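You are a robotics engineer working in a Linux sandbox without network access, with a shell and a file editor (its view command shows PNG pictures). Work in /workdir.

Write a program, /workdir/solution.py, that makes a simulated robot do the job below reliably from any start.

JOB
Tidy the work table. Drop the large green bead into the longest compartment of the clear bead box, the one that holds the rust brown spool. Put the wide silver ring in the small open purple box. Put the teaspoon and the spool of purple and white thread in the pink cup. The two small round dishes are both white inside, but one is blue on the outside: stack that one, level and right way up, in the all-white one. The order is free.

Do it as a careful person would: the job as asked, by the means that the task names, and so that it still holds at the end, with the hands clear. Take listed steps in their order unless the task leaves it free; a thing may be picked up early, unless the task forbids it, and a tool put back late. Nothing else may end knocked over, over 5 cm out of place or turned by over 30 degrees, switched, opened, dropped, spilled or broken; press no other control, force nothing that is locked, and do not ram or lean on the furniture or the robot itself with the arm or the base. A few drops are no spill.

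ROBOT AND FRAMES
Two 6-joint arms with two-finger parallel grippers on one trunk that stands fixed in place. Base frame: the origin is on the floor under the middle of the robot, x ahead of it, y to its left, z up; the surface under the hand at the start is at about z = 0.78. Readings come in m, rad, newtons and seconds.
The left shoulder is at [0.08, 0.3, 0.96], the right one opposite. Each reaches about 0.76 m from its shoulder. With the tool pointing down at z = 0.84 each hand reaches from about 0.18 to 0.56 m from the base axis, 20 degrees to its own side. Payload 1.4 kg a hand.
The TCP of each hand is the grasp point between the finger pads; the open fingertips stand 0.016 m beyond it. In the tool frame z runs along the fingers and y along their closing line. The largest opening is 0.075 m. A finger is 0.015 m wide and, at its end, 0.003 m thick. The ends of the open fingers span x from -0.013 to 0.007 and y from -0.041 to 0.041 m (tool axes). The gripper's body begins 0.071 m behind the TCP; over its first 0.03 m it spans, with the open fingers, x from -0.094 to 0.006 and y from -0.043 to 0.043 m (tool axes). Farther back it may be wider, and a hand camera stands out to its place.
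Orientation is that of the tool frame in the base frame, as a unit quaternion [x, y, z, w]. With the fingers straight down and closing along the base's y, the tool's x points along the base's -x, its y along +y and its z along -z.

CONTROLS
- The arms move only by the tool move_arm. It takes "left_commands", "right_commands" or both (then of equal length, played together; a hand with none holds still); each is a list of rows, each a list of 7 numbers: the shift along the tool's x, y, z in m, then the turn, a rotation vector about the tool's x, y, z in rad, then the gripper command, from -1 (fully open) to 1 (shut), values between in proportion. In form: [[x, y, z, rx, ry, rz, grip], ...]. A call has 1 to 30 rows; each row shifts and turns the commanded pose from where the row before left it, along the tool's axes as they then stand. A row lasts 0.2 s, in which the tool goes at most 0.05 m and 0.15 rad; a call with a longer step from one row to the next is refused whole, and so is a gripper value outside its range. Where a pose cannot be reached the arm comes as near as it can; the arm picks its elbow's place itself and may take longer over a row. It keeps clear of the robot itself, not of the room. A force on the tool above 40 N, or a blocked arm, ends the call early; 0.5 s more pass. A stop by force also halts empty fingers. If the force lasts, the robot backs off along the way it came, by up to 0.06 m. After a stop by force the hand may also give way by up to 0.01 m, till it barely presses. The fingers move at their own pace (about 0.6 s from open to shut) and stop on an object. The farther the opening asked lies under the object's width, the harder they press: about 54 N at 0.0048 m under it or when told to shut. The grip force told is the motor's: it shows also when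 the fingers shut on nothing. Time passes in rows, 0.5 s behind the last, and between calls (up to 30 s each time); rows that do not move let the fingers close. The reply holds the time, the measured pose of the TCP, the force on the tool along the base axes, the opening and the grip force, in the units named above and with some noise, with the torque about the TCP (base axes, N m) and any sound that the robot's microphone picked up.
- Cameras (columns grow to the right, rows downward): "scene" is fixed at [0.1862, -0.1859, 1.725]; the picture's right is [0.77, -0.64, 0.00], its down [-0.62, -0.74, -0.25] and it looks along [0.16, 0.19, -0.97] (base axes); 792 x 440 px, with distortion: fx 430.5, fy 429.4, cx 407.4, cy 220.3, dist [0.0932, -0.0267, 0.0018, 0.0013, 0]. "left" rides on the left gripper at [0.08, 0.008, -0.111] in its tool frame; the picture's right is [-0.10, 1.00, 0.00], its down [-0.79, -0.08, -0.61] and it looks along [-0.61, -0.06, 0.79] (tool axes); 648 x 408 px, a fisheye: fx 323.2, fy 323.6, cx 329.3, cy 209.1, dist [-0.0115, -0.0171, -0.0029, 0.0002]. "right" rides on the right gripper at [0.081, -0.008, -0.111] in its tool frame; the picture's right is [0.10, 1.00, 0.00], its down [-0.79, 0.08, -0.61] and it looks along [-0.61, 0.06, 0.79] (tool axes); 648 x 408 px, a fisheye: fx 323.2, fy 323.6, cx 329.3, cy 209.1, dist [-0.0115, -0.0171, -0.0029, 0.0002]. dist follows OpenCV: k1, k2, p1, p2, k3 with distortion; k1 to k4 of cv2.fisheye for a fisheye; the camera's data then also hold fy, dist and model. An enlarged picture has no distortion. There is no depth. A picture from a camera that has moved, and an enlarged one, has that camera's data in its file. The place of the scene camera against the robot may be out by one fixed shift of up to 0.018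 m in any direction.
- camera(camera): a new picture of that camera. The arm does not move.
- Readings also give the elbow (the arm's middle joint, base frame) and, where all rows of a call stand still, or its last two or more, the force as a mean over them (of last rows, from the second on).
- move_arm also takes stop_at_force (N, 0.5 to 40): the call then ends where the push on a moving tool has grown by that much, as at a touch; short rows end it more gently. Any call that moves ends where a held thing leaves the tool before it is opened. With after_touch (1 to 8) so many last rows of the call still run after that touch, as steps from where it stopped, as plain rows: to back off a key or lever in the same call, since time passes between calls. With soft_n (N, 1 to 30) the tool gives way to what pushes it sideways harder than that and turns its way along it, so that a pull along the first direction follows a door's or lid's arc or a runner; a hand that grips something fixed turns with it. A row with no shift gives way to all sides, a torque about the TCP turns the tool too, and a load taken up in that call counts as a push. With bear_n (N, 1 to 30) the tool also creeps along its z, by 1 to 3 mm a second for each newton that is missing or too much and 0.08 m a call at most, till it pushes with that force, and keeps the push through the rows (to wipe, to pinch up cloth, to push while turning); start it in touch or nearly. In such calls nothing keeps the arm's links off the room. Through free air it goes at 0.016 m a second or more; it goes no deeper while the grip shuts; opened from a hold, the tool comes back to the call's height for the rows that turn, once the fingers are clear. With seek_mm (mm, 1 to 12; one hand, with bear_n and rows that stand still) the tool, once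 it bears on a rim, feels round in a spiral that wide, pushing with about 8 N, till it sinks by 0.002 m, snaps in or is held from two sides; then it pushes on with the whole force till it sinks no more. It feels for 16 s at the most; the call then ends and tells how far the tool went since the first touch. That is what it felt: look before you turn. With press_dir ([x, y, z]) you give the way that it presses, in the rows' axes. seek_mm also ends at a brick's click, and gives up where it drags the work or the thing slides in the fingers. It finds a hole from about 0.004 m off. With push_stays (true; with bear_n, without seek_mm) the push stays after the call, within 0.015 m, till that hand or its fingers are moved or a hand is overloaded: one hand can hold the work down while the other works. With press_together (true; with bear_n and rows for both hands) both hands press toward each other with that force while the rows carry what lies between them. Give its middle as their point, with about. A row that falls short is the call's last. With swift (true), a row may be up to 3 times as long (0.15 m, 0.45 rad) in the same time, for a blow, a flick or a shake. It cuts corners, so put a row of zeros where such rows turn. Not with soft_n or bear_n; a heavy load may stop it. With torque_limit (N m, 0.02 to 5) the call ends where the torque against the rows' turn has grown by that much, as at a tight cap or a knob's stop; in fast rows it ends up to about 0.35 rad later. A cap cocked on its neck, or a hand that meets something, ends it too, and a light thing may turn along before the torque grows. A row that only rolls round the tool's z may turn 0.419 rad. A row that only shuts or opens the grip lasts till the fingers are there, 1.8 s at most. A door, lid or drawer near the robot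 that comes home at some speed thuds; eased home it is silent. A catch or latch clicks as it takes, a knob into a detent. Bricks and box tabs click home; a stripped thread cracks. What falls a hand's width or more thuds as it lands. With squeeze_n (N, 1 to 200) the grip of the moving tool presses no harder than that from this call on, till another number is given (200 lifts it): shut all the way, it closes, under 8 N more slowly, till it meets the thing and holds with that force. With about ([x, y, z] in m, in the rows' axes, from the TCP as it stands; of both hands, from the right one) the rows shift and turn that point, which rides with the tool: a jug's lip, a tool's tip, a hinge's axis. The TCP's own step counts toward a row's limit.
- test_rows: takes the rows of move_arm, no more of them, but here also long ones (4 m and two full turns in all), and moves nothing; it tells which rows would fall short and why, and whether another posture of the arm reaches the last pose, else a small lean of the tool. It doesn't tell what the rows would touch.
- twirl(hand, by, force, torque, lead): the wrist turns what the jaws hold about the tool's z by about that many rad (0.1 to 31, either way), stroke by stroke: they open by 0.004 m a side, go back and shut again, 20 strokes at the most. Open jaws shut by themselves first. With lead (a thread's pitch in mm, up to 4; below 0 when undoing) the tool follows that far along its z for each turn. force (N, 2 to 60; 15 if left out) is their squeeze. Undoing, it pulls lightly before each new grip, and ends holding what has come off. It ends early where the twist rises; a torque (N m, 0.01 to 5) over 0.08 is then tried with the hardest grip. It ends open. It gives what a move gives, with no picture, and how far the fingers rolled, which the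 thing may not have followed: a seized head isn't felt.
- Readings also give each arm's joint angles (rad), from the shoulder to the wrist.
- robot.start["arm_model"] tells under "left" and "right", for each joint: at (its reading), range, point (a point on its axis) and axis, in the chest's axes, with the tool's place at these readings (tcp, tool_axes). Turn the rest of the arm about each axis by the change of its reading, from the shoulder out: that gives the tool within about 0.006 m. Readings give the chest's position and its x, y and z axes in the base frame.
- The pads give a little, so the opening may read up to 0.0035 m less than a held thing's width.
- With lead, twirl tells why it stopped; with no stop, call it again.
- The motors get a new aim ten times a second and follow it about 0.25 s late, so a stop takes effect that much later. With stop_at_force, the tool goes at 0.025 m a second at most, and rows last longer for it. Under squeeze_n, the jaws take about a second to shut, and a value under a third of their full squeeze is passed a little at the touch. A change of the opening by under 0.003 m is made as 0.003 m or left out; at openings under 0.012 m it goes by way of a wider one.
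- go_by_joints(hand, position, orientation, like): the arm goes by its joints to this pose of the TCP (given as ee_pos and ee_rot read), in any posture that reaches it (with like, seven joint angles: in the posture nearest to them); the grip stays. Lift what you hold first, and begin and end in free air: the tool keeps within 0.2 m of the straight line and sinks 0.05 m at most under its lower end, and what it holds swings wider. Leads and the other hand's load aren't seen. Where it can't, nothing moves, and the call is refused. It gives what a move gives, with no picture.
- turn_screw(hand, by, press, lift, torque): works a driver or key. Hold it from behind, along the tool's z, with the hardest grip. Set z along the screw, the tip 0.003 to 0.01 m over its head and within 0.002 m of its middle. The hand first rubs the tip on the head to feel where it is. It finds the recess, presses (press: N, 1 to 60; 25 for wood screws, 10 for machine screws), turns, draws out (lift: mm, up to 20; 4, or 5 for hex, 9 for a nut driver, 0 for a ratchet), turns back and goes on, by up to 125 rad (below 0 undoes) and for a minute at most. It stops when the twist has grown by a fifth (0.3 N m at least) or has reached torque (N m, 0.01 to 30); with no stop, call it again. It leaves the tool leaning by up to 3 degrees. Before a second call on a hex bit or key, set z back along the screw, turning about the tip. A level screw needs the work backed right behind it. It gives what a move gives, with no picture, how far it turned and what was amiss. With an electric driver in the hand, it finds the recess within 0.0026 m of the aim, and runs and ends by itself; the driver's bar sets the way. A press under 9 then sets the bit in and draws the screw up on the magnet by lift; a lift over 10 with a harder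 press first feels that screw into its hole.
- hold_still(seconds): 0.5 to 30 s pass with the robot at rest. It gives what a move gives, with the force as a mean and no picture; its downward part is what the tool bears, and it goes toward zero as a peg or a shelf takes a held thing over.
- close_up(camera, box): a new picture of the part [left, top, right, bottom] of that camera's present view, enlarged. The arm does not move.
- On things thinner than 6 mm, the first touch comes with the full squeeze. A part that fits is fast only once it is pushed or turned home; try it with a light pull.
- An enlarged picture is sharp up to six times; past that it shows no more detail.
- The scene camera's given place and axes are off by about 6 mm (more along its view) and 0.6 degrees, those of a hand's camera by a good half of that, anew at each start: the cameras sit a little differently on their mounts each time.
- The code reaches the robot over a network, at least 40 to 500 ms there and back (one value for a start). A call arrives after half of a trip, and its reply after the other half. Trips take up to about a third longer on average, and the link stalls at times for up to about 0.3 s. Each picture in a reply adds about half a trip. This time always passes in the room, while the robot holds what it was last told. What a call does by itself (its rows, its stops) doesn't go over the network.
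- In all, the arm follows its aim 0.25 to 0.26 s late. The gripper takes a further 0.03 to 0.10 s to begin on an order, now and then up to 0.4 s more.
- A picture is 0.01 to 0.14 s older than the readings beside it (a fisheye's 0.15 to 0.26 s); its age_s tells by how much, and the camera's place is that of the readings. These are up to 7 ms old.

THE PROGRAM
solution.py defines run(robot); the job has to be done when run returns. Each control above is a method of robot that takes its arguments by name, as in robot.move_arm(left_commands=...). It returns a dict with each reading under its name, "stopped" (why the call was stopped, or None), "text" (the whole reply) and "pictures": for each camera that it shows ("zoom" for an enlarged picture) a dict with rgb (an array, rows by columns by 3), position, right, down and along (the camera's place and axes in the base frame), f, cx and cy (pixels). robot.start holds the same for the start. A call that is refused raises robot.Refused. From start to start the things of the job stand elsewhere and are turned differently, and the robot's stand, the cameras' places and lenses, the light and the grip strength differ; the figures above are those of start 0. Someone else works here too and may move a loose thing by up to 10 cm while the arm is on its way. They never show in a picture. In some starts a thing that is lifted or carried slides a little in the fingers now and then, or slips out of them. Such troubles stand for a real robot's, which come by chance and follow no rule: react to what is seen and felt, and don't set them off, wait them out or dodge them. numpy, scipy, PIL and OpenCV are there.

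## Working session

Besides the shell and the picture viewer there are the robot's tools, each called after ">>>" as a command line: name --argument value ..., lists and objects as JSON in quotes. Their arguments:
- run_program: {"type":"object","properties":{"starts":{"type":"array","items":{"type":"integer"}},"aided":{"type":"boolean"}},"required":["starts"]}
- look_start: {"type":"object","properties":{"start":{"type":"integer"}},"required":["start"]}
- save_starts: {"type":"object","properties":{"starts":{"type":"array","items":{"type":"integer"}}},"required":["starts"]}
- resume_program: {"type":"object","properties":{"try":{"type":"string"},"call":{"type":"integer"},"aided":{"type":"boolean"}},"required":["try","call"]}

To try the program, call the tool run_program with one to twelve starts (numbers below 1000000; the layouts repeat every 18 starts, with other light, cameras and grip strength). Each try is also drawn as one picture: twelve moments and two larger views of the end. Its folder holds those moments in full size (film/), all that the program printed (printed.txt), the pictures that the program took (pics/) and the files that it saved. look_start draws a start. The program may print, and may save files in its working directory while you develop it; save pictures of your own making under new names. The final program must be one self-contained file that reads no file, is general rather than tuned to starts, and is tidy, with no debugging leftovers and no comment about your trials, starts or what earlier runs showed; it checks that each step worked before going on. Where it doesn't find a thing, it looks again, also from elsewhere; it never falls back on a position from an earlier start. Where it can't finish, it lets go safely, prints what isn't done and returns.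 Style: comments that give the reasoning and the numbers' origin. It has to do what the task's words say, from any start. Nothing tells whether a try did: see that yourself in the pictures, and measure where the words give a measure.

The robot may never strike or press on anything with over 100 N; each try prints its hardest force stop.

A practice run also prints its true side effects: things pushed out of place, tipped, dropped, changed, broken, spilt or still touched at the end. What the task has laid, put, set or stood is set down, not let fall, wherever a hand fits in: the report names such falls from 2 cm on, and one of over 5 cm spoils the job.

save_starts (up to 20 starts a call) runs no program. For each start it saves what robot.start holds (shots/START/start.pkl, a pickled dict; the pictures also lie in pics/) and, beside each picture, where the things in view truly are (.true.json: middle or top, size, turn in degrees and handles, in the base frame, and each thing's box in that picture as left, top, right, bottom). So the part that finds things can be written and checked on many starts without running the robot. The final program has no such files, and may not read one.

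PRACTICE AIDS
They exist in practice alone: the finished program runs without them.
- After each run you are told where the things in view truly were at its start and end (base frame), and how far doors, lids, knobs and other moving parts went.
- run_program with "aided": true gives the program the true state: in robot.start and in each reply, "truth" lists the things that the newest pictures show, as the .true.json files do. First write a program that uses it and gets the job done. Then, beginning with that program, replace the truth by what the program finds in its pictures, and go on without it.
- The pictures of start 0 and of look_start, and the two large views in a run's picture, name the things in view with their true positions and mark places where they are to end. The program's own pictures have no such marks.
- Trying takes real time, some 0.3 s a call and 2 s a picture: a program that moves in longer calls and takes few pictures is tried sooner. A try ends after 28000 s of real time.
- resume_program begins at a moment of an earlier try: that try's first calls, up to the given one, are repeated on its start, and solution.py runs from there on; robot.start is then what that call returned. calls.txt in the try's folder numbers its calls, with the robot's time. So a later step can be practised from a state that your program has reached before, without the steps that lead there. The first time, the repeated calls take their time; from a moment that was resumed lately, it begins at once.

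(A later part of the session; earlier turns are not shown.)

```bash
cd /workdir && cat src/e_jobs.py
```

```text
# ------------------------------------------------------------------ the five jobs

HEADINGS = rad(np.arange(-180, 180, 15))
SLANTS = rad([-25, -10, 0, 8, 14, 20, 27, 34, 40])      # of the fingers along a long thing
NO_PLACE = -1000.0                  # the score of a hold in which a thing cannot go into its goal
# The way down to a thing on the table: a look from far, one from just over it, and a last stop.
FROM_ABOVE = [0.105 * UP, 0.036 * UP, 0.01 * UP]


class Options:
    """Tool poses to choose from. Costs are reckoned in millimetres of lost clearance. The hand
    comes by the stops of way, and leaves to go; both are given as offsets from the pose."""

    def __init__(self, tcps, axes, cost, way, go=0.06 * UP):
        self.tcps, self.axes, self.cost = tcps, axes, cost
        *self.way, self.go = (np.broadcast_to(offset, tcps.shape) for offset in (*way, go))

    def __getitem__(self, index):
        return Options(self.tcps[index], self.axes[index], self.cost[index], [stop[index] for stop in self.way], self.go[index])

    def course(self, arm):
        """The postures at all stops of the way in, at the pose, and at the end of the way out."""
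        return np.array([arm.kin.solve(self.tcps + offset, self.axes) for offset in (*self.way, 0, self.go)])


def pinch(points, axes, depth):
    """The TCPs that bring these points between the pads, with the fingers' lowest corner depth below."""
    x, z = grid(np.arange(-0.03, 0.0061, 0.001), np.arange(TIP - 0.025, TIP + 1e-6, 0.001))
    pad = np.stack([x, 0 * x, z], -1)[x >= np.interp(-z, -FINGER[:, 0], FINGER[:, 1]) - 1e-6]
    heights = axes[:, 2] @ pad.T
    heights -= heights.min(1, keepdims=True) + depth
    weights = np.exp(-(heights / 0.0012) ** 2 - ((pad - [0, 0, TIP]) ** 2).sum(1) / 0.02 ** 2)
    return points - apply(axes, weights @ pad / weights.sum(1, keepdims=True))


def round_about(point, depth, cost_of_tilt):
    """Grasps from above of a thing that is round about the vertical through this point."""
    heading, tilt = grid(HEADINGS, rad([-24, -12, 0, 12, 24, 34]))
    axes = tool_axes(heading, tilt)
    return Options(pinch(point, axes, depth), axes, cost_of_tilt * np.abs(tilt), FROM_ABOVE)


def slanting(toward, camera, slant, aside):
    """Tool axes for a long thing that lies along toward: the fingers slant that way and lean
    aside round it; the camera is ahead of them (1) or behind them (-1)."""
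    return turn(aside[:, None] * toward) @ tool_axes(heading_of(toward) + np.pi * (camera > 0), -camera * slant)


def lowered(held, axes, own_point, places, floor):
    """The TCPs that bring a point of the held thing over these places, and its lowest point to floor."""
    tcps = places - axes @ held.at(own_point)
    tcps[:, 2] = floor - (axes[:, 2] @ held.at(held.shape.points).T).min(1)
    return tcps


def hanging(direction, heading, lean, aside):
    """Tool axes that point a direction of the tool's x-z plane down, with the fingers toward
    heading; its upper end then leans back toward the hand by lean, and sideways by aside."""
    tilt = np.arctan2(direction[0], direction[2])
    heading = heading + np.pi * (tilt < 0)
    return turn(aside[:, None] * level(heading)) @ tool_axes(heading, tilt - np.sign(tilt) * lean)


def room_in_cup(cup, points):
    """How far inside the cup's wall these points are; ample for those above its rim."""
    own = cup.own(points)
    inside = np.interp(own[..., 2], [CUP_FLOOR, CUP_HEIGHT], CUP_INSIDE) - np.hypot(own[..., 0], own[..., 1])
    return np.where(own[..., 2] < CUP_HEIGHT + 0.01, inside, 1.0).min(-1)


def slid(bench, arm, views, pivot, shifts, swings):
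    """The held thing as the views show it, if it has slid in the plane of the pads by about
    one of these shifts along it and turned by about one of these swings round its point pivot."""
    thing, axes = arm.carried(), arm.pose[1]
    along, across, lever = thing.axes[:, 0], np.cross(axes[:, 1], thing.axes[:, 0]), thing.middle - pivot
    guesses = [thing.moved(a * along + b * across + turn(swing * axes[:, 1]) @ lever - lever, swing * axes[:, 1])
               for a, b, swing in zip(*grid(shifts, [-0.004, 0, 0.004], swings))]
    ways = ANY_WAY[[0, 2, 4]]
    return best_fit(guesses, views, np.hstack([ways[:, :3] @ axes.T, ways[:, 3:] @ axes.T]), bench.besides(thing.name))


class Job:
    """One thing and where it goes."""
    name = goal = None
    opening = width = None      # fingers apart on the way in; least and most reading on the thing
    squeeze = 25                # newtons
    looks = 2                   # at so many stops of the way to the goal the hand looks
    watched = False             # whether the other hand then looks on from the side
    after = ()                  # what has to be in the goal first
    elevations = (1.4, 0.9, 0.9)    # of the looks that check the outcome

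    def grasps(self, thing):
        raise NotImplementedError

    def places(self, bench, held):
        raise NotImplementedError

    def least_score(self, bench):
        """With no better score for its place, the thing is rather laid out anew and taken again."""
        return NO_PLACE

    def in_hand(self, bench, arm, view, beside):
        """The held thing as the hand's view and the views from beside show it; None if they do not."""
        return None

    def spot(self, bench):
        """Where to look for the thing once it is in its goal."""
        return bench.things[self.goal].middle

    def sees_goal(self, bench, views):
        return bench.follow_up(self.goal, views)

    def resting(self, bench, views):
        """The thing as these views show it in its goal; None if it is not rightly there."""
        raise NotImplementedError


class BeadJob(Job):
    name, goal, opening, width = "bead", "bead box", 0.036, (0.009, 0.021)
    elevations = (1.4, 1.1, 1.1)

    def grasps(self, thing):
        return round_about(thing.middle, 0.006, 6)

    def places(self, bench, held):
        """As deep in the free half of the compartment as the fingers fit. The box is far off,
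        so the hand leans over its front rows."""
        case = bench.things[self.goal]
        heading, tilt, roll, along, fall = grid(rad(np.arange(-60, 61, 15)), rad(np.arange(20, 71, 7)),
                                                rad(np.arange(-120, 121, 20)), [0.04, 0.065], np.arange(0.012, 0.046, 0.004))
        axes = tool_axes(heading, tilt, roll)
        places = case.at(np.stack([along, np.full_like(along, CELL_Y), 0 * along], -1))
        tcps = lowered(held, axes, held.shape.middle, places, case.position[2] + 0.002 + fall)
        over = 0.045 * UP - 0.02 * axes[:, :, 2]
        return Options(tcps, axes, 500 * fall + 60 * np.abs(along - 0.06), [over, 0.35 * over], over)

    def spot(self, bench):
        return bench.things[self.goal].at(np.array([0.06, CELL_Y, 0.01]))

    def resting(self, bench, views):
        """The walls may hide it from some sides, so each view is tried by itself."""
        case = bench.things[self.goal]
        floor = case.at(np.array([0, CELL_Y, 0.002]))
        half = np.abs(case.axes[:2, :2]) @ [CASE_HALF[0], CELL_HALF]
        for view in views:
            for thing in candidates(self.name, [view], floor[:2] - half, floor[:2] + half, lambda points: floor[2], []):
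                x, y, _ = case.own(thing.middle)
                if abs(y - CELL_Y) < CELL_HALF - 0.003 and abs(x) < CASE_HALF[0]:
                    return thing
        return None


class RingJob(Job):
    name, goal, opening, width = "ring", "purple box", 0.047, (0.022, 0.032)

    def grasps(self, thing):
        # The ring is 6 mm high, so the fingertips go right down to the table.
        return round_about(thing.middle - 0.0015 * UP, 0.003, 10)

    def places(self, bench, held):
        box = bench.things[self.goal]
        heading, tilt, roll, fall = grid(HEADINGS, rad([0, 12, 24, 34]), rad(np.arange(-180, 180, 45)), [0.005, 0.008, 0.012, 0.016])
        axes = tool_axes(heading, tilt, roll)
        slant = np.arccos(np.clip(axes[:, 2] @ held.axes[:, 2], -1, 1))
        tcps = lowered(held, axes, held.shape.middle, box.position, box.position[2] + BOX_FLOOR + fall)
        return Options(tcps, axes, 1200 * fall + 10 * slant, [0.075 * UP, 0.03 * UP, 0.01 * UP])

    def resting(self, bench, views):
        box = bench.things[self.goal]
        floor = box.at(BOX_FLOOR * UP)
        for thing in candidates(self.name, views, floor[:2] - 0.04, floor[:2] + 0.04, lambda points: floor[2], []):
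            if np.abs(box.own(thing.middle)[:2]).max() < 0.035:
                return thing
        return None


class DishJob(Job):
    """The dish is wider than the fingers open, so it is pinched by its wall, one finger in it and one under it."""
    name, goal, opening, width, squeeze = "blue dish", "white dish", 0.02, (0.0008, 0.015), 45
    SLOPE = rad(42)
    NESTED = 0.011              # how much higher it stands in the other dish

    def grasps(self, thing):
        heading, roll = grid(rad(np.arange(-180, 180, 7.5)), rad([-90, 90]))
        axes = thing.axes @ tool_axes(heading, np.pi / 2 - self.SLOPE, roll)
        rim, back = thing.at(0.0225 * UP - 0.0535 * level(heading)), -axes[:, :, 2]
        # The pads widen toward -x, so their middle is 4 mm that way. Under the rim the wall reads
        # 11 mm thick, most of it outside the rim's line, so the fingers keep 3.5 mm that way.
        return Options(rim + axes @ [0.004, 0, -0.004] - 0.0035 * np.sign(axes[:, 2:, 1]) * axes[:, :, 1], axes, 0 * heading,
                       [0.07 * back + 0.04 * UP, 0.04 * back, 0.012 * back], 0.04 * UP)

    def places(self, bench, held):
        under = bench.things[self.goal]
        axes = turn(rad(np.arange(-180, 180, 7.5))[:, None] * UP) @ held.axes.T
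        tcps = under.position + (self.NESTED + 0.003) * UP - axes @ held.position
        return Options(tcps, axes, np.zeros(len(axes)), [0.06 * UP, 0.025 * UP, 0.01 * UP], -0.04 * axes[:, :, 2])

    def in_hand(self, bench, arm, view, beside):
        dish = fit_rim(arm.carried(), [view])
        return dish if dish.contrast > 0.45 else None

    def sees_goal(self, bench, views):
        """The upper dish hides the lower one, so the stack is known by its rim's height."""
        old = bench.things[self.goal].position
        for rim in candidates(self.name, views, old[:2] - STRAYING, old[:2] + STRAYING, lambda points: old[2] + self.NESTED, []):
            rim = fit_rim(rim, views)
            if rim.contrast > 0.45 and abs(rim.position[2] - old[2] - self.NESTED) < 0.006:
                if np.linalg.norm((rim.position - old)[:2]) > 0.02:
                    bench.things[self.goal] = Thing(self.goal, rim.position - self.NESTED * UP, np.eye(3))
                return True
        return bench.follow_up(self.goal, views)

    def resting(self, bench, views):
        nested = bench.things[self.goal].position + self.NESTED * UP
        dish = fit_rim(Thing(self.name, nested, np.eye(3)), views)
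        off, level_enough = dish.position - nested, dish.axes[2, 2] > np.cos(rad(6))
        return dish if dish.contrast > 0.45 and level_enough and np.hypot(*off[:2]) < 0.012 and abs(off[2]) < 0.006 else None


class SpoolJob(Job):
    """The spool is longer than the cup is wide. It is taken near one end with the fingers slanting
    along it, so that it can be stood up in the cup without the hand lying flat."""
    name, goal, opening, width, watched = "spool", "cup", 0.056, (0.03, 0.042), True
    elevations = (1.0, 1.0, 1.0)    # from straight above one looks through its core

    def grasps(self, thing):
        if abs(thing.axes[2, 0]) > 0.7:     # it has come to stand on end
            return round_about(thing.middle + 0.031 * UP, 0.007, 0)
        end, from_middle, camera, slant, aside = grid([-1, 1], [0.0, 0.025, 0.031], [-1, 1], SLANTS, rad([-20, -10, 0, 10, 20]))
        toward = end[:, None] * thing.axes[:, 0]        # from the fingers to the end that goes down
        axes = slanting(toward, camera, slant, aside)
        tcps = pinch(thing.middle - from_middle[:, None] * toward, axes, 0.010)
        return Options(tcps, axes, 10 * np.abs(aside) + 300 * np.abs(from_middle - 0.025) + 20 * np.maximum(0.3 - slant, 0), FROM_ABOVE)

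    def places(self, bench, held):
        cup = bench.things[self.goal]
        end = np.sign(held.axes[:, 0] @ (held.middle - [0, 0, TIP / 2]))
        heading, lean, aside, fall = grid(HEADINGS, rad([-6, 0, 6, 12]), rad([-8, 0, 8]), [0.003, 0.007, 0.012, 0.018, 0.026, 0.035])
        axes = hanging(end * held.axes[:, 0], heading, lean, aside)
        foot = held.shape.middle + [end * SPOOL_HALF, 0, 0]
        tcps = lowered(held, axes, foot, cup.position, cup.position[2] + CUP_FLOOR + fall)
        room = room_in_cup(cup, in_base(tcps, axes, held.at(held.shape.points)))
        cost = 700 * fall + 30 * np.hypot(lean, aside) + 3000 * np.maximum(0.003 - room, 0)
        at_rim = (CUP_HEIGHT - CUP_FLOOR - fall)[:, None] * UP
        return Options(tcps, axes, cost, [at_rim + 0.03 * UP, at_rim + 0.008 * UP, at_rim - 0.016 * UP, 0.015 * UP])[room > 0]

    def least_score(self, bench):
        return NO_PLACE if self.name in bench.laid_anew else -16        # that of a fall of 2.5 cm

    def in_hand(self, bench, arm, view, beside):
        spool = slid(bench, arm, [view, *beside[-1:]], arm.pose[0], [-0.012, 0, 0.012], rad(np.arange(-40, 41, 8)))
        return spool if spool.contrast > FAIR else None

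    def resting(self, bench, views):
        """Its top stands out of the cup; its foot is as nearly under that as the wall allows."""
        cup = bench.things[self.goal]
        guesses = [Thing("spool's top", cup.at(np.array([x, y, CUP_FLOOR + 2 * SPOOL_HALF])), np.eye(3))
                   for x, y in zip(*grid(*[np.arange(-0.03, 0.031, 0.0075)] * 2))]
        top = best_fit(guesses, views, ANY_WAY[:3], [])
        x, y, z = cup.own(top.position)
        if top.contrast < FAIR or np.hypot(x, y) > 0.036 or not 0.085 < z < 0.11:
            return None
        foot = cup.at(np.array([x, y, 0]) * min(1, 0.007 / (np.hypot(x, y) + 1e-9)) + CUP_FLOOR * UP)
        along = unit(top.position - foot)
        axes = turn(heading_of(along) * UP) @ turn([0, -np.arcsin(along[2]), 0])
        return Thing(self.name, top.position - axes @ [SPOOL_HALF, 0, SPOOL_RADIUS], axes)


class SpoonJob(Job):
    """The spoon goes in bowl first beside the spool, and is held slantwise like it. It would tip the light cup if that were empty."""
    name, goal, opening, width, watched, looks = "spoon", "cup", 0.028, (0.002, 0.013), True, 4
    after = ("spool",)
    elevations = (0.8, 0.8, 1.2)
    POINT = np.array([0.07, 0, 0.011])      # the bowl's tip

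    def grasps(self, thing):
        along, camera, slant, aside = grid([-0.018, -0.026, -0.034], [-1, 1], SLANTS, rad([-10, 0, 10]))
        axes = slanting(thing.axes[:, 0], camera, slant, aside)
        points = thing.at(np.stack([along, 0 * along, np.full_like(along, 0.005)], -1))
        return Options(pinch(points, axes, 0.005) - 0.001 * UP, axes, 25 * np.abs(aside) - 150 * along + 20 * np.maximum(0.1 - slant, 0), FROM_ABOVE)

    def places(self, bench, held):
        """The bowl goes down by the wall, beyond the spool (side 1) or on the hand's side of it."""
        cup, spool = bench.things[self.goal], bench.things["spool"]
        heading, lean, side, fall = grid(HEADINGS, rad([-10, -5, 0, 5, 10, 15]), [-1, 1], [0.012, 0.018, 0.026, 0.035])
        axes = hanging(held.axes[:, 0], heading, lean, 0 * lean)
        outward = side[:, None] * level(heading)
        # The bowl is 9 mm deep, and its middle 23 mm from its tip.
        radius = np.interp(CUP_FLOOR + fall + 0.023, [CUP_FLOOR, CUP_HEIGHT], CUP_INSIDE) - 0.009
        tcps = lowered(held, axes, np.array([0.047, 0, 0.007]), cup.position + radius[:, None] * outward, cup.position[2] + CUP_FLOOR + fall)
        # Where the spool leans, and where the handle would push its top aside, is the worse side.
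        leans = outward @ (spool.middle + np.sign(spool.axes[2, 0]) * SPOOL_HALF * spool.axes[:, 0] - cup.position)
        cost = 400 * fall + 3 * (side < 0) + 500 * (leans + np.maximum(leans + SPOOL_RADIUS - radius + 0.06 * np.tan(side * lean), 0))
        # The point passes the spool's top far out, and only then, just over the rim, comes inward.
        out = (CUP_INSIDE[1] - 0.005 - ((tcps + axes @ held.at(self.POINT) - cup.position) * outward).sum(1))[:, None] * outward
        at_rim = (CUP_HEIGHT - CUP_FLOOR - fall)[:, None] * UP
        over, back = at_rim + 0.04 * UP + out, -level(heading)
        # The first two stops are off to the side, so that the watching hand sees what lies behind the spoon.
        way = [over + 0.05 * back, over + 0.025 * back, over, at_rim + 0.008 * UP + out, at_rim - 0.002 * UP + 0.5 * out, 0.5 * at_rim]
        return Options(tcps, axes, cost, way, 0.06 * UP - 0.03 * axes[:, :, 2])

    def in_hand(self, bench, arm, view, beside):
        if len(beside) < 3:
            return None
        spoon = slid(bench, arm, beside[-1:], arm.pose[0], [-0.014, -0.007, 0, 0.007, 0.014], rad(np.arange(-45, 46, 2.5)))
        return spoon if spoon.contrast > 0.3 else None

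    def resting(self, bench, views):
        cup, guesses = bench.things[self.goal], []
        for heading, lean, back in zip(*grid(rad(np.arange(-180, 180, 7.5)), rad(np.arange(0, 41, 4)), [-0.018, 0.0, 0.018])):
            axes = turn(heading * UP) @ turn([0, np.pi / 2 + lean, 0])
            tip = cup.at((CUP_FLOOR + 0.003) * UP) + back * level(heading)
            guesses.append(Thing("spoon's handle", tip - axes @ self.POINT, axes))
        handle = best_fit(guesses, views, ANY_WAY[:5], bench.besides(self.name))
        spoon = Thing(self.name, handle.position, handle.axes)
        return spoon if handle.contrast > 0.3 and -0.01 < room_in_cup(cup, spoon.at(self.POINT)[None]) < 0.04 else None


# Small things first; the spool before the spoon, which then fills the gap that is left.
JOBS = [BeadJob(), RingJob(), DishJob(), SpoolJob(), SpoonJob()]


# ------------------------------------------------------------------ choosing poses

def rate(bench, arm, options, opening, skip=(), held=None, held_skip=()):
    """A score for each option: room round the hand and in the joints, less its cost."""
    course = options.course(arm)
    slack = arm.slack(course).min(0)
    plain = np.where((slack > 0.04) & ~arm.shuns(course[0]), 25 * np.minimum(slack, 0.22) - options.cost, -np.inf)
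    scores = np.full(len(plain), -np.inf)
    order = np.argsort(-plain)[:np.isfinite(plain).sum()]
    for first in range(0, len(order), 300):
        some = order[first:first + 300]
        if plain[some[0]] < scores.max() - 8:   # the rest could hardly catch up
            break
        fingers, rest = np.full(len(some), 0.008), np.full(len(some), 0.025)
        for q in np.roll(course[::-1], -1, axis=0):     # the pose itself first, as it rules out the most
            now = bench.clearances(arm, q[some], opening, skip)
            fingers, rest = np.minimum(fingers, now[0]), np.minimum(rest, now[1])
            if held is not None:
                rest = np.minimum(rest, 0.006 + bench.load_clearance(arm, held, q[some], held_skip) * 4)
            keep = (fingers > 0.0015) & (rest > 0.004)
            some, fingers, rest = some[keep], fingers[keep], rest[keep]
            if not len(some):
                break
        scores[some] = plain[some] + 1200 * (fingers - 0.008) + 500 * (rest - 0.025)
    return scores


def plan_place(bench, arm, job, held, stop=None):
    """Score and best pose to let go in. If the hand is at a stop of its way there, it would rather stay on that way."""
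    options = job.places(bench, held)
    if stop is not None:
        tcp, axes = arm.pose
        options.cost = (options.cost + 12 * np.linalg.norm(turn_between(axes, options.axes), axis=1)
                        + 200 * np.linalg.norm(options.tcps + options.way[stop] - tcp, axis=1))
    # The dish's lower finger has to go right down to the other dish's wall.
    skip = (job.name, job.goal) if isinstance(job, DishJob) else (job.name,)
    scores = rate(bench, arm, options, job.width[1] + 0.006, skip, held, (job.name, job.goal, *job.after))
    least = job.least_score(bench) if stop is None else NO_PLACE
    return (scores.max(), options[scores.argmax()]) if (scores > least).any() else (-np.inf, None)


def plan_grasp(bench, job):
    """Score, arm and grasp that do best for both taking the thing and putting it down. The score
    is minus infinity if the grasp only serves to lay the thing out anew."""
    thing, best, plan = bench.things[job.name], -np.inf, (-np.inf, None, None)
    options = job.grasps(thing)
    for arm in bench.arms:
        scores, tried = rate(bench, arm, options, job.opening, (job.name,)), []
        for k in np.argsort(-scores):
            if scores[k] + 6 <= best or len(tried) == 24:       # no place scores over 6
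                break
            held = thing.into(options.tcps[k], options.axes[k])
            # Grasps that hold the thing alike would be put down alike.
            mark = np.append(held.axes[:, 0 if thing.shape.period else 2] * thing.shape.radius, held.middle)
            if all(np.linalg.norm(mark - earlier) > 0.004 for earlier in tried):
                tried.append(mark)
                place = plan_place(bench, arm, job, held)[0]
                total = scores[k] + max(place, job.least_score(bench) - 15)     # the detour has its own risks
                if total > best:
                    best, plan = total, (scores[k] + place, arm, options[k])
    return plan


def plan_laying(bench, arm, job):
    """A pose in which to lay the held thing down again: where it was taken or, if it cannot be
    taken to its goal from there, on free table nearby and turned so that it can."""
    def prospect(option):
        bench.things[job.name] = held.out_of(option.tcps, option.axes)
        score = plan_grasp(bench, job)[0]
        del bench.things[job.name]
        return score

    tcp, axes, held = arm.taken_at
    back = Options(tcp[None], axes[None], np.zeros(1), FROM_ABOVE)[0]
    if np.isfinite(prospect(back)):
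        return back
    x, y, swing = grid(*[np.arange(-0.16, 0.161, 0.04)] * 2, rad(np.arange(-180, 180, 30)))
    tcps = tcp + np.stack([x, y, np.full_like(x, TABLE - bench.ground(held.out_of(tcp, axes).middle))], -1)
    turned = turn(swing[:, None] * UP) @ axes
    points = in_base(tcps, turned, held.at(held.shape.points))
    room = np.minimum(bench.distance(points), TRUNK(points) - 0.04).min(1)
    options = Options(tcps, turned, 20 * np.hypot(x, y) - 200 * np.minimum(room, 0.07), FROM_ABOVE)
    fitting = (room > 0.025) & (bench.ground(points).max(1) == TABLE) & bench.surely_table(points).all(1)
    scores = np.full(len(x), -np.inf)
    scores[fitting] = rate(bench, arm, options[fitting], job.opening)
    # The best spot for each way of turning it; the first with a good prospect will do.
    spots = [np.where(swing == angle, scores, -np.inf).argmax() for angle in np.unique(swing[np.isfinite(scores)])]
    best, plan = -np.inf, back
    for k in sorted(spots, key=lambda k: -scores[k]):
        if best < -8 and (score := prospect(options[k])) > best:
            best, plan = score, options[k]
    return plan
```

```bash
cd /workdir && cat src/f_work.py
```

```text
# ------------------------------------------------------------------ taking and putting

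def holds(arm):
    return arm.opening > 0.0008     # shut on nothing the fingers read zero


def check_grip(arm):
    if not holds(arm):
        raise Setback(f"the {arm.held.name} has left the fingers")


def approach(bench, arm, option):
    """Travel to the first stop of the way in. False if the robot would not go the whole course."""
    course = option.course(arm)
    return bench.travel(arm, course[0], course[1:])


def take(bench, job):
    """Take the job's thing and lift it. Returns the arm that holds it."""
    for _ in range(8):
        bench.park(*bench.arms)
        _, arm, grasp = plan_grasp(bench, job)
        if grasp is None:
            raise Setback(f"no hand can take the {job.name} where it lies")
        before = dict(bench.things)
        arm.set_opening(job.opening)
        if not approach(bench, arm, grasp):
            continue
        views = [arm.look()]
        bench.notice_changes(views)
        if not bench.follow_up(job.name, views) and not bench.find_again(job.name):
            raise Setback(f"the {job.name} is nowhere to be seen")
        if arm.ahead and all(apart(before[name], bench.things[name]) < 0.01 for name in before):
            break
    else:
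        raise Setback(f"no hand gets to the {job.name}")
    planned = before[job.name]

    def aim():      # the grasp moves along with the thing
        now = bench.things[job.name]
        swing = now.axes @ planned.axes.T
        if np.linalg.norm(turn_between(planned.axes, now.axes)) > 0.3 or apart(planned, now) > 0.015:
            raise Setback(f"the {job.name} is not where it was")
        return now.middle + swing @ (grasp.tcps - planned.middle), swing @ grasp.axes

    tcp, axes = aim()
    arm.advance(tcp + grasp.way[1], axes, 0.07)
    if not bench.follow_up(job.name, [arm.look()]):
        raise Setback(f"the {job.name} is not where it was")
    tcp, axes = aim()
    if not all(arm.advance(tcp + offset, axes, 0.04) for offset in (*grasp.way[1:], 0)):
        raise Setback(f"something is in the way to the {job.name}")
    arm.set_opening(0.0, job.squeeze)
    if not job.width[0] < arm.opening < job.width[1]:
        raise Setback(f"the fingers have not closed on the {job.name}")
    # Closing centres the thing between the pads; along them it is where the hand has got to.
    arm.held = bench.things.pop(job.name).into(tcp + axes @ ((arm.pose[0] - tcp) @ axes * [1, 0, 1]), axes)
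    arm.taken_at, arm.way_back = (tcp, axes, arm.held), [tcp + grasp.go]
    arm.come_out()
    check_grip(arm)
    return arm


def look_on(bench, watcher, beside):
    """Add a view of the watching hand to its earlier ones. It has not moved, so bare metal shows as what has changed."""
    beside.append(bench.look(watcher))
    if len(beside) > 2:
        beside[-1].take_changes_for("silver", beside[:2])


def close_in(bench, arm, job, place, beside):
    """At the first stops of the way to the goal, see how the goal stands and how the thing is held,
    and mend the plan. Returns the place, or None if the hand has to come anew."""
    for stop in range(job.looks):
        if stop and not arm.advance(place.tcps + place.way[stop], place.axes):
            return None
        check_grip(arm)
        view = arm.look()
        if beside:
            look_on(bench, bench.other(arm), beside)
        elif job.watched and not stop:      # a hand's own camera sees a long thing end on
            ahead, over_goal = place.axes[:, 2], bench.things[job.goal].position + 0.11 * UP
            beside += bench.look_at(over_goal, 0.6, [bench.other(arm)], [ahead, -ahead])
        was, now = arm.carried(), job.in_hand(bench, arm, view, beside)
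        if now is not None:
            arm.held = now.into(*arm.pose)
        bench.notice_changes([view, *beside[-1:]])
        if not stop and not bench.follow_up(job.goal, [view, *beside]):
            if not bench.find_again(job.goal):
                raise Setback(f"the {job.goal} is nowhere to be seen")
            return None
        place = plan_place(bench, arm, job, arm.held, stop)[1]
        # At the last stop the thing is too near its goal for more than a small correction.
        if place is None or stop == job.looks - 1 and apart(was, arm.carried()) > 0.012:
            return None
        if np.linalg.norm(place.tcps + place.way[stop] - arm.pose[0]) > 0.03 or np.linalg.norm(turn_between(arm.pose[1], place.axes)) > 0.6:
            return None
        if not arm.advance(place.tcps + place.way[stop], place.axes):
            return None
    return place


def put(bench, arm, job):
    """Carry the held thing to its goal and set it down. Returns the watching hand's view of the outcome, if any."""
    for _ in range(8):
        arm.come_out()
        bench.park(bench.other(arm))
        place, beside = plan_place(bench, arm, job, arm.held)[1], []
        if place is None:
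            break
        if not approach(bench, arm, place):
            continue
        place = close_in(bench, arm, job, place, beside)
        if place is not None and all(arm.advance(place.tcps + offset, place.axes, 0.04) for offset in place.way[job.looks:]):
            arm.advance(place.tcps, place.axes, 0.03)       # if it stops short here, it rests already
            check_grip(arm)
            let_go(bench, arm, place.tcps + place.go)
            if len(beside) > 2:     # back where the watching hand first saw it, the hand is no change
                arm.slide(place.tcps + place.way[0])
                look_on(bench, bench.other(arm), beside)
                return beside[-1:]
            return []
    raise Setback(f"the {job.name} cannot be put down as it is held")


def let_go(bench, arm, way_out):
    arm.set_opening(arm.opening + 0.009)
    bench.things[arm.held.name], arm.held, arm.way_back = arm.carried(), None, [way_out]
    arm.come_out()


def lay_down(bench, arm):
    """Set the held thing down on a spot from which it can be taken anew, or else right under the hand."""
    bench.park(bench.other(arm))
    job = next(job for job in JOBS if job.name == arm.held.name)
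    any(approach(bench, arm, plan_laying(bench, arm, job)) for _ in range(3))
    bench.laid_anew.add(job.name)
    arm.look()
    (tcp, axes), thing = arm.kin.pose(arm.intended), arm.carried()
    drop = thing.at(thing.shape.points)[:, 2].min() - bench.ground(thing.middle) - 0.002
    for rest in (0.04, 0.025, 0.01, 0.0):
        if rest < drop and not arm.advance(tcp - (drop - rest) * UP, axes):
            break
    let_go(bench, arm, arm.pose[0] - 0.04 * axes[:, 2] + 0.02 * UP)


def clear_hands(bench):
    """Take the hands out from among the things, empty, and park them."""
    for _ in range(3):
        try:
            for arm in bench.arms:
                if arm.held:
                    arm.send([STILL] * 3)           # lets the fingers shut if the thing is gone
                    if not holds(arm):
                        bench.things[arm.held.name], arm.held = arm.carried(), None
                if not arm.held and arm.asked_opening == 0:
                    arm.set_opening(arm.opening + 0.012)
                arm.come_out()
                if arm.held:
                    lay_down(bench, arm)
            bench.park(*bench.arms)
            return
        except Setback as setback:
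            print(f"Setback: {setback}.")


def is_done(bench, job, beside=()):
    """Whether the job's thing rests in its goal, by the watching hand's view or else by looks from two or three sides."""
    for views in itertools.chain([beside] if beside else [], bench.look_round(job.spot(bench), job.elevations)):
        thing = job.resting(bench, views) if job.sees_goal(bench, views) else None
        if thing is not None:
            bench.things[job.name], bench.inside[job.name] = thing, job.goal
            return True
    return False


def do(bench, job, amiss):
    """Up to five goes at one job, given what was amiss with it before. Returns what still is, or None once it is seen to be done."""
    if any(name not in bench.inside for name in job.after):
        return f"it has to go in after the {job.after[0]}"
    for arm in bench.arms:
        arm.shunned = []
    for _ in range(5):
        try:
            if job.goal not in bench.things and not bench.find_again(job.goal):
                return f"the {job.goal} is nowhere to be seen"
            if (amiss or job.name not in bench.things) and not bench.find_again(job.name):
                # It is not on the table, so it may be in its goal after all.
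                return None if bench.find_again(job.goal) and is_done(bench, job) else "it is nowhere to be seen"
            if is_done(bench, job, put(bench, take(bench, job), job)):
                return None
            amiss = f"it is not seen to rest in the {job.goal}"
        except Setback as setback:
            amiss = str(setback)
        print(f"Setback with the {job.name}: {amiss}.")
        clear_hands(bench)
    return amiss


def run(robot):
    bench, amiss = Bench(robot), {}
    try:
        bench.survey()
        for name in sorted({name for job in JOBS for name in (job.name, job.goal)} - set(bench.things)):
            bench.find_again(name)      # before any hand goes down, since it could be in the way
        for job in 2 * JOBS:            # what fails at first gets a second turn
            if job.name not in bench.inside:
                amiss[job] = do(bench, job, amiss.get(job))
    except Setback as setback:
        print(f"Setback: {setback}.")
    clear_hands(bench)
    for job in JOBS:
        if job.name in bench.inside:
            print(f"The {job.name} is in the {job.goal}.")
        else:
            print(f"Not done: the {job.name} in the {job.goal}; {amiss.get(job, 'the work broke off')}.")
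```

```bash
cd /workdir && cat src/b_view.py
```

```text
# ------------------------------------------------------------------ seeing

# Tints of the things, as View.balanced_colours gives them; several where shade changes them.
TINTS = {
    "wood": [(0.0, 0.0)], "grey": [(-0.13, 0.18)], "green": [(-0.62, -0.15), (-0.45, -0.08)],
    "pink": [(0.12, 0.31), (0.21, 0.24)], "mat": [(0.40, 0.53)], "rust": [(0.44, 0.11), (0.55, 0.0)],
    "purple": [(0.06, 0.66), (0.16, 0.87), (0.16, 0.60)], "thread": [(-0.08, 0.42), (-0.07, 0.54)],
    "navy": [(-0.5, 0.58), (-0.35, 0.45)], "yellow": [(0.1, -0.4), (0.25, -0.6)]}


def above_surround(image, clear):
    steps = np.clip(image * clear * 100 + 128, 0, 255).astype(np.uint8)
    return image - (cv2.medianBlur(steps, 81).astype(np.float32) - 127.5) / 100


def camera_pose(arm, angles, seat_position, seat_axes):
    """True place and axes (right, down, along as columns) of a hand's camera, and of its tool."""
    tcp, tool = arm.kin.pose(angles + arm.offsets)
    return tcp + apply(tool, seat_position + arm.mount[3:]), tool @ turn(arm.mount[:3]) @ seat_axes, tcp, tool


class View:
    """One picture of a hand's fisheye camera, with the place it was taken from."""

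    def __init__(self, arm, picture):
        self.arm, self.rgb = arm, picture["rgb"]
        self.focal = np.array([picture["f"], picture["fy"]])
        self.middle = np.array([picture["cx"], picture["cy"]])
        self.lens = np.append(picture["dist"][::-1], 1.0)
        self.angles, self.opening = arm.read_angles, arm.opening
        tcp, tool = arm.kin.pose(self.angles)
        self.seat = ((picture["position"] - tcp + arm.kin.shift) @ tool,
                     tool.T @ np.array([picture["right"], picture["down"], picture["along"]]).T)
        self.play = np.zeros(6)     # what the joints' backlash adds in this one picture
        self.place()
        self.tint, self.light = self.balanced_colours()
        self.classes = {}

    def balanced_colours(self):
        """Each pixel's tint (log red and log blue over green) and log brightness, with
        the wood as zero: that takes out the camera's cast and exposure."""
        smooth = cv2.GaussianBlur(self.rgb.astype(np.float32), (0, 0), 0.8) + 8
        hue, saturation, value = cv2.split(cv2.cvtColor(smooth, cv2.COLOR_RGB2HSV))
        wood = self.clear & (hue > 20) & (hue < 55) & (saturation > 0.1) & (saturation < 0.4) & (value > 70)
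        if wood.sum() > 4000 or self.arm.wood is None:
            self.arm.wood = np.median(smooth[wood if wood.any() else self.clear], 0)
        logs = np.log(smooth / self.arm.wood)
        return logs[..., ::2] - logs[..., 1:2], logs.mean(2)

    def colour(self, name):
        """For each pixel how surely it is of this colour, from 0 to 1."""
        if not self.classes:
            weights = {key: sum(np.exp(-((self.tint - np.float32(tint)) ** 2).sum(2) / (2 * 0.07 ** 2))
                                for tint in tints) for key, tints in TINTS.items()}
            total = sum(weights.values()) + 1e-12
            self.classes = {key: weight / total for key, weight in weights.items()}
            lit = np.clip((self.light + 0.75) / 0.3, 0, 1)
            grey = self.classes.pop("grey")
            # Bare metal has no colour of its own; it is paler or brighter than what lies round it.
            paler = self.tint @ np.float32([-0.58, 0.81])
            shine = above_surround(paler, self.clear) / 0.2 + np.maximum(above_surround(self.light, self.clear), 0) / 0.6
            # On purple or on the mat, all that is grey stands out.
            ground = self.classes["purple"] + self.classes["mat"]
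            shine = np.maximum(shine, ground - above_surround(ground, self.clear))
            self.classes.update(white=grey * lit, black=(grey + self.classes["navy"]) * (1 - lit),
                                silver=np.clip(shine, 0, 1) * (grey + self.classes["wood"]),
                                spool=self.classes["thread"] + self.classes["yellow"])     # its core is yellow
            # Through the clear box shows whatever it holds; dark and blue lie both in it and beside it.
            self.classes["clear"] = 1 - self.classes["mat"] - self.classes["wood"] - np.maximum(
                self.classes["navy"], self.classes["black"]) / 2
        return self.classes[name]

    def take_changes_for(self, colour, earlier):
        """Let this colour be whatever differs from all these earlier views from the same stand.
        Shadows change the light alone, and over wide patches."""
        self.colour(colour)
        change = np.min([np.hypot(np.linalg.norm(self.tint - view.tint, axis=2) / 0.12,
                                  above_surround(self.light - view.light, self.clear) / 0.2) for view in earlier], 0)
        self.classes[colour] = np.clip(change - 0.15, 0, 1).astype(np.float32)

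    def place(self):
        """Work out the true poses by what is known of the arm's errors now."""
        self.position, self.axes, self.tcp, self.tool = camera_pose(self.arm, self.angles + self.play, *self.seat)
        self.clear = self.clear_of_hand()

    def pixels(self, points):
        return self.pixels_of_rays((points - self.position) @ self.axes)

    def pixels_of_rays(self, rays):
        side = np.hypot(rays[..., 0], rays[..., 1]) + 1e-9
        angle = np.minimum(np.arctan2(side, rays[..., 2]), 1.5)
        scale = angle * np.polyval(self.lens, angle ** 2) / side
        return self.middle + self.focal * rays[..., :2] * scale[..., None]

    def rays(self, pixels):
        """Unit rays through pixels, in the camera's axes."""
        flat = (pixels - self.middle) / self.focal
        size = np.linalg.norm(flat, axis=-1, keepdims=True) + 1e-9
        angle = size
        for _ in range(6):
            angle = size / np.polyval(self.lens, angle ** 2)
        return np.concatenate([flat / size * np.sin(angle), np.cos(angle)], -1)

    def on_plane(self, pixels, height):
        return meet_plane(self.position, self.rays(pixels) @ self.axes.T, height)

    def from_tool(self, points):
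        return self.tcp + points @ self.tool.T

    def clear_of_hand(self):
        """The pixels that show neither the hand itself nor the lens's black corners."""
        rows, columns = self.rgb.shape[:2]
        clear = np.zeros((rows, columns), np.uint8)
        cv2.circle(clear, tuple(map(int, self.middle)), int(self.focal[0]) - 3, 1, -1)
        body = [np.stack(grid([-0.097, 0.008], [y, y + 0.025], [-0.055, -0.08, -0.1, -0.15]), -1)
                for y in np.arange(-0.075, 0.07, 0.025)]
        return clear.astype(bool) & ~self.covered([self.from_tool(part) for part in finger_slices(self.opening) + body])

    def covered(self, parts):
        """The pixels that show these convex parts, and three more all round."""
        mask = np.zeros(self.rgb.shape[:2], np.uint8)
        for part in parts:
            cv2.fillConvexPoly(mask, cv2.convexHull(self.pixels(part).astype(np.int32)), 1)
        return cv2.dilate(mask, np.ones((7, 7), np.uint8)) > 0

    def sample(self, image, points):
        """The values of an image of this view where these points (a 2-D array of them) show."""
        return cv2.remap(image, self.pixels(points).astype(np.float32), None, cv2.INTER_LINEAR)

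    def sharpness(self, points):
        """About how many pixels show a square millimetre of a level surface at these points."""
        away = self.position - points
        return away[..., 2] / np.linalg.norm(away, axis=-1) ** 3 * (self.focal[0] / 1000) ** 2

    def sees(self, points):
        return self.sample(self.clear.astype(np.float32), points) > 0.99


def meet_plane(origin, rays, height):
    return origin + rays * ((height - origin[..., 2]) / np.minimum(rays[..., 2], -0.05))[..., None]


def plane_points(low, high, step, height):
    """A level grid of points; its first index runs along x, its second along y."""
    x, y = np.meshgrid(np.arange(low[0], high[0], step), np.arange(low[1], high[1], step), indexing="ij")
    return np.stack([x, y, np.full_like(x, height)], -1)


def overhead(views, images, points, weights):
    """The mean of one image for each view at these points; a sharper view counts more."""
    shares = [view.sample(weight.astype(np.float32), points) * view.sharpness(points) for view, weight in zip(views, weights)]
    total = sum(view.sample(image, points) * share for view, image, share in zip(views, images, shares))
    return (total / (sum(shares) + 0.5)).astype(np.float32)


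# ------------------------------------------------------------------ calibrating

REACH_LOW, REACH_HIGH = (0.15, -0.6), (0.9, 0.6)    # the part of the table within reach


def fingertip_pixels(views):
    """Where the two open fingertips show. They stay put and dark in all pictures
    of a hand while what lies behind them changes."""
    view = views[0]
    image = np.percentile([v.rgb.max(2) for v in views], 70, axis=0).astype(np.float32)
    tips = []
    for expected in view.pixels(view.from_tool(TIP_MARKS)):
        # The mount's error of some 3 mm moves a tip by up to 25 pixels.
        corner = np.round(expected).astype(int) - 30
        patch = cv2.resize(image[corner[1]:corner[1] + 70, corner[0]:corner[0] + 60], None,
                           fx=4, fy=4, interpolation=cv2.INTER_CUBIC)
        dark = patch < (np.median(patch[:30]) + np.percentile(patch[-30:], 10)) / 2
        _, labels, stats, _ = cv2.connectedComponentsWithStats(dark.astype(np.uint8))
        rows, columns = np.nonzero(labels == 1 + np.argmax(stats[1:, cv2.CC_STAT_AREA]))
        end = rows < rows.min() + 10
        tips.append(corner + (np.array([columns[end].mean(), rows.min() - 0.5]) - 1.5) / 4)
    return np.array(tips)


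# The corners of the open fingertips that stand highest in the picture.
TIP_MARKS = np.array([[FINGER_FRONT, y, TIP] for y in (-0.0392, 0.0392)])


def grain_map(view, points, lowest):
    """The table's fine pattern as seen from above, evened in contrast, and where it is
    in sight from an elevation of lowest or more."""
    grey = view.sample(np.log(view.rgb.mean(2, dtype=np.float32) + 10), points)
    fine = cv2.GaussianBlur(grey, (0, 0), 0.8) - cv2.GaussianBlur(grey, (0, 0), 5)
    fine /= np.sqrt(cv2.GaussianBlur(fine ** 2, (0, 0), 8) + 1e-5)
    return fine, view.sees(points) & (unit(view.position - points)[..., 2] > np.sin(lowest))


def fills(mask, half):
    """Where a patch of this half size lies wholly within a mask."""
    return cv2.erode(mask.astype(np.uint8), np.ones((2 * half, 2 * half), np.uint8)) > 0


def patch_spots(usable, spacing, edge):
    spots = np.zeros_like(usable)
    spots[edge:-edge:spacing, edge:-edge:spacing] = True
    return np.argwhere(spots & usable)


def patch_shift(first, second, i, j, half, room):
    """By how many cells the patch of one grain map at (i, j) lies off in another; None if it is not found."""
    edge = half + room
    fit = cv2.matchTemplate(second[i - edge:i + edge, j - edge:j + edge],
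                            first[i - half:i + half, j - half:j + half], cv2.TM_CCOEFF_NORMED)
    _, best, _, (column, row) = cv2.minMaxLoc(fit)
    if best < 0.55 or not (0 < row < 2 * room and 0 < column < 2 * room):
        return None
    return np.array([row - room + peak_offset(fit[row - 1:row + 2, column]),
                     column - room + peak_offset(fit[row, column - 1:column + 2]), 0])


def peak_offset(three):
    return 0.5 * (three[0] - three[2]) / min(three[0] - 2 * three[1] + three[2], -1e-6)


def softened(gaps):
    """Gaps, in units of their noise, so weighed that wrong matches count little.
    Neighbouring patches overlap, so each counts half."""
    size = (gaps ** 2).sum(1, keepdims=True) + 1e-9
    return (0.5 * gaps * np.sqrt(np.log1p(size) / size)).ravel()


def match_grain(views, step, search):
    """Find the same patches of table in pairs of views. Returns for each match the
    two views' numbers, the two rays, and whether the patch is of the knitted mat."""
    points = plane_points(REACH_LOW, REACH_HIGH, step, TABLE)
    half, room = int(0.021 / step), int(search / step)
    maps = [grain_map(view, points, rad(32)) for view in views]
    wood, mat = ([cv2.blur(view.sample(view.colour(colour), points), (2 * half, 2 * half)) > 0.8 for view in views]
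                 for colour in ("wood", "mat"))
    whole = [fills(seen, half) for _, seen in maps]
    matches = []
    for a, b in itertools.combinations(range(len(views)), 2):
        both = patch_spots(whole[a] & whole[b] & (wood[a] | mat[a]), half, half + room)
        for i, j in both[::len(both) // 40 + 1]:
            shift = patch_shift(maps[a][0], maps[b][0], i, j, half, room)
            if shift is not None:
                matches.append([a, b, *unit((points[i, j] - views[a].position) @ views[a].axes),
                                *unit((points[i, j] + step * shift - views[b].position) @ views[b].axes), mat[a][i, j]])
    return np.array(matches).reshape(-1, 9)


def calibrate(arms, views):
    """Fit the arms' errors so that all views agree on the table's pattern and the
    fingertips show where they are. Returns the number of matches that then agree."""
    own = [[k for k, view in enumerate(views) if view.arm is arm] for arm in arms]
    tips = [fingertip_pixels([views[k] for k in ks]) for ks in own]
    angles = np.array([view.angles for view in views])
    seats = [np.array([view.seat[k] for view in views]) for k in (0, 1)]
    told = [arm.kin.pose(angles[ks])[0].mean(0) for arm, ks in zip(arms, own)]
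    # Expected sizes of the unknowns, from the task's figures: per arm six zeros, the
    # mount's turn and shift and the arm's shift; the mat's thickness; per view the joints' play.
    spread = np.concatenate([np.tile([0.05] * 6 + [0.006] * 3 + [0.004] * 3 + [0.02] * 3, 2), [0.004],
                             np.tile([0.002, 0.002, 0.002, 0.005, 0.005, 0.005], len(views))])

    def adopt(x):
        x = np.append(x, np.zeros(len(spread) - len(x))) * spread
        for arm, errors in zip(arms, x[:30].reshape(2, 15)):
            arm.offsets, arm.mount, arm.kin.shift = errors[:6], errors[6:12], errors[12:]
        return x[30], x[31:].reshape(-1, 6)

    def misfit(x, matches, noise):
        mat, play = adopt(x)
        position, axes, others = np.zeros((len(views), 3)), np.zeros((len(views), 3, 3)), [x]
        for arm, ks, seen, middle in zip(arms, own, tips, told):
            position[ks], axes[ks], tcp, tool = camera_pose(arm, angles[ks] + play[ks], seats[0][ks], seats[1][ks])
            marks = (tcp[:, None] + TIP_MARKS @ np.swapaxes(tool, 1, 2) - position[ks, None]) @ axes[ks]
            others.append((views[ks[0]].pixels_of_rays(marks.mean(0)) - seen).ravel() / 0.3)
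            others.append((tcp.mean(0) - middle) / 0.008)   # on the whole the TCP is read about right
        a, b = matches[:, :2].astype(int).T
        height = TABLE + mat * matches[:, 8]
        gap = (meet_plane(position[a], apply(axes[a], matches[:, 2:5]), height)
               - meet_plane(position[b], apply(axes[b], matches[:, 5:8]), height))[:, :2] / noise
        return np.concatenate([softened(gap), *others])

    # From coarse to fine; the joints' play is let in only at the last stage.
    x = np.zeros(31)
    for step, search, noises in ((0.002, 0.05, (0.015, 0.004)), (0.002, 0.02, (0.002,)), (0.001, 0.005, (0.0007,))):
        matches = match_grain(views, step, search)
        if step < 0.002:
            x = np.append(x, np.zeros(6 * len(views)))
        for noise in noises:
            x = least_squares(misfit, x, args=(matches, noise), max_nfev=12, ftol=1e-4).x
        for view, play in zip(views, adopt(x)[1]):
            view.play = play
            view.place()
    gaps = np.linalg.norm(misfit(x, matches, 0.0007)[:2 * len(matches)].reshape(-1, 2), axis=1)
    return int((gaps < 0.5).sum())


class Grain:
    """A map of the pattern of wood and mat, a millimetre a cell, made from calibrated views.
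    It tells later views where they truly are: sag changes with the posture, by up to 5 mm."""

    def __init__(self, views, mat):
        self.points = plane_points(REACH_LOW, REACH_HIGH, 0.001, TABLE)
        self.on_mat = mat.beside(self.points) < 0
        self.points[self.on_mat, 2] = MAT
        total, weights = np.zeros((2, *self.points.shape[:2]), np.float32)
        for view in views:
            fine, usable = self.seen_in(view)
            weight = cv2.blur(fills(usable, 5).astype(np.float32), (9, 9)) * view.sharpness(self.points) ** 2
            total += fine * weight
            weights += weight
        self.pattern, self.known = total / (weights + 1e-3), weights > 0.01

    def seen_in(self, view):
        fine, seen = grain_map(view, self.points, rad(22))
        wood, mat = (view.sample(view.colour(colour), self.points) for colour in ("wood", "mat"))
        return fine, seen & (np.where(self.on_mat, mat, wood) > 0.5)

    def locate(self, view):
        """Fit the joints' play in this view. False if too little of the pattern shows in it."""
        def gaps(x):
            position, axes, _, _ = camera_pose(view.arm, view.angles + spread * x, *view.seat)
            return (meet_plane(position, rays @ axes.T, targets[:, 2]) - targets)[:, :2]

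        half, spread, x = 14, 0.008, np.zeros(6)
        for room, noises in ((16, (0.004, 0.0015)), (4, (0.0007,))):
            fine, usable = self.seen_in(view)
            spots = patch_spots(fills(usable & self.known, half - 4), 10, half + room)
            found = [(self.points[i, j], shift) for i, j in spots[::len(spots) // 400 + 1]
                     if (shift := patch_shift(fine, self.pattern, i, j, half, room)) is not None]
            if len(found) < 15:
                return False
            seen, shifts = np.swapaxes(found, 0, 1)
            rays, targets = unit((seen - view.position) @ view.axes), seen + 0.001 * shifts
            for noise in noises:
                x = least_squares(lambda x: np.append(softened(gaps(x) / noise), x), x, max_nfev=15).x
            # Most matches must agree, on a play that joints can have.
            if np.median(np.linalg.norm(gaps(x), axis=1)) > 0.002 or np.abs(x).max() > 4:
                return False
            view.play = spread * x
            view.place()
        return True
```

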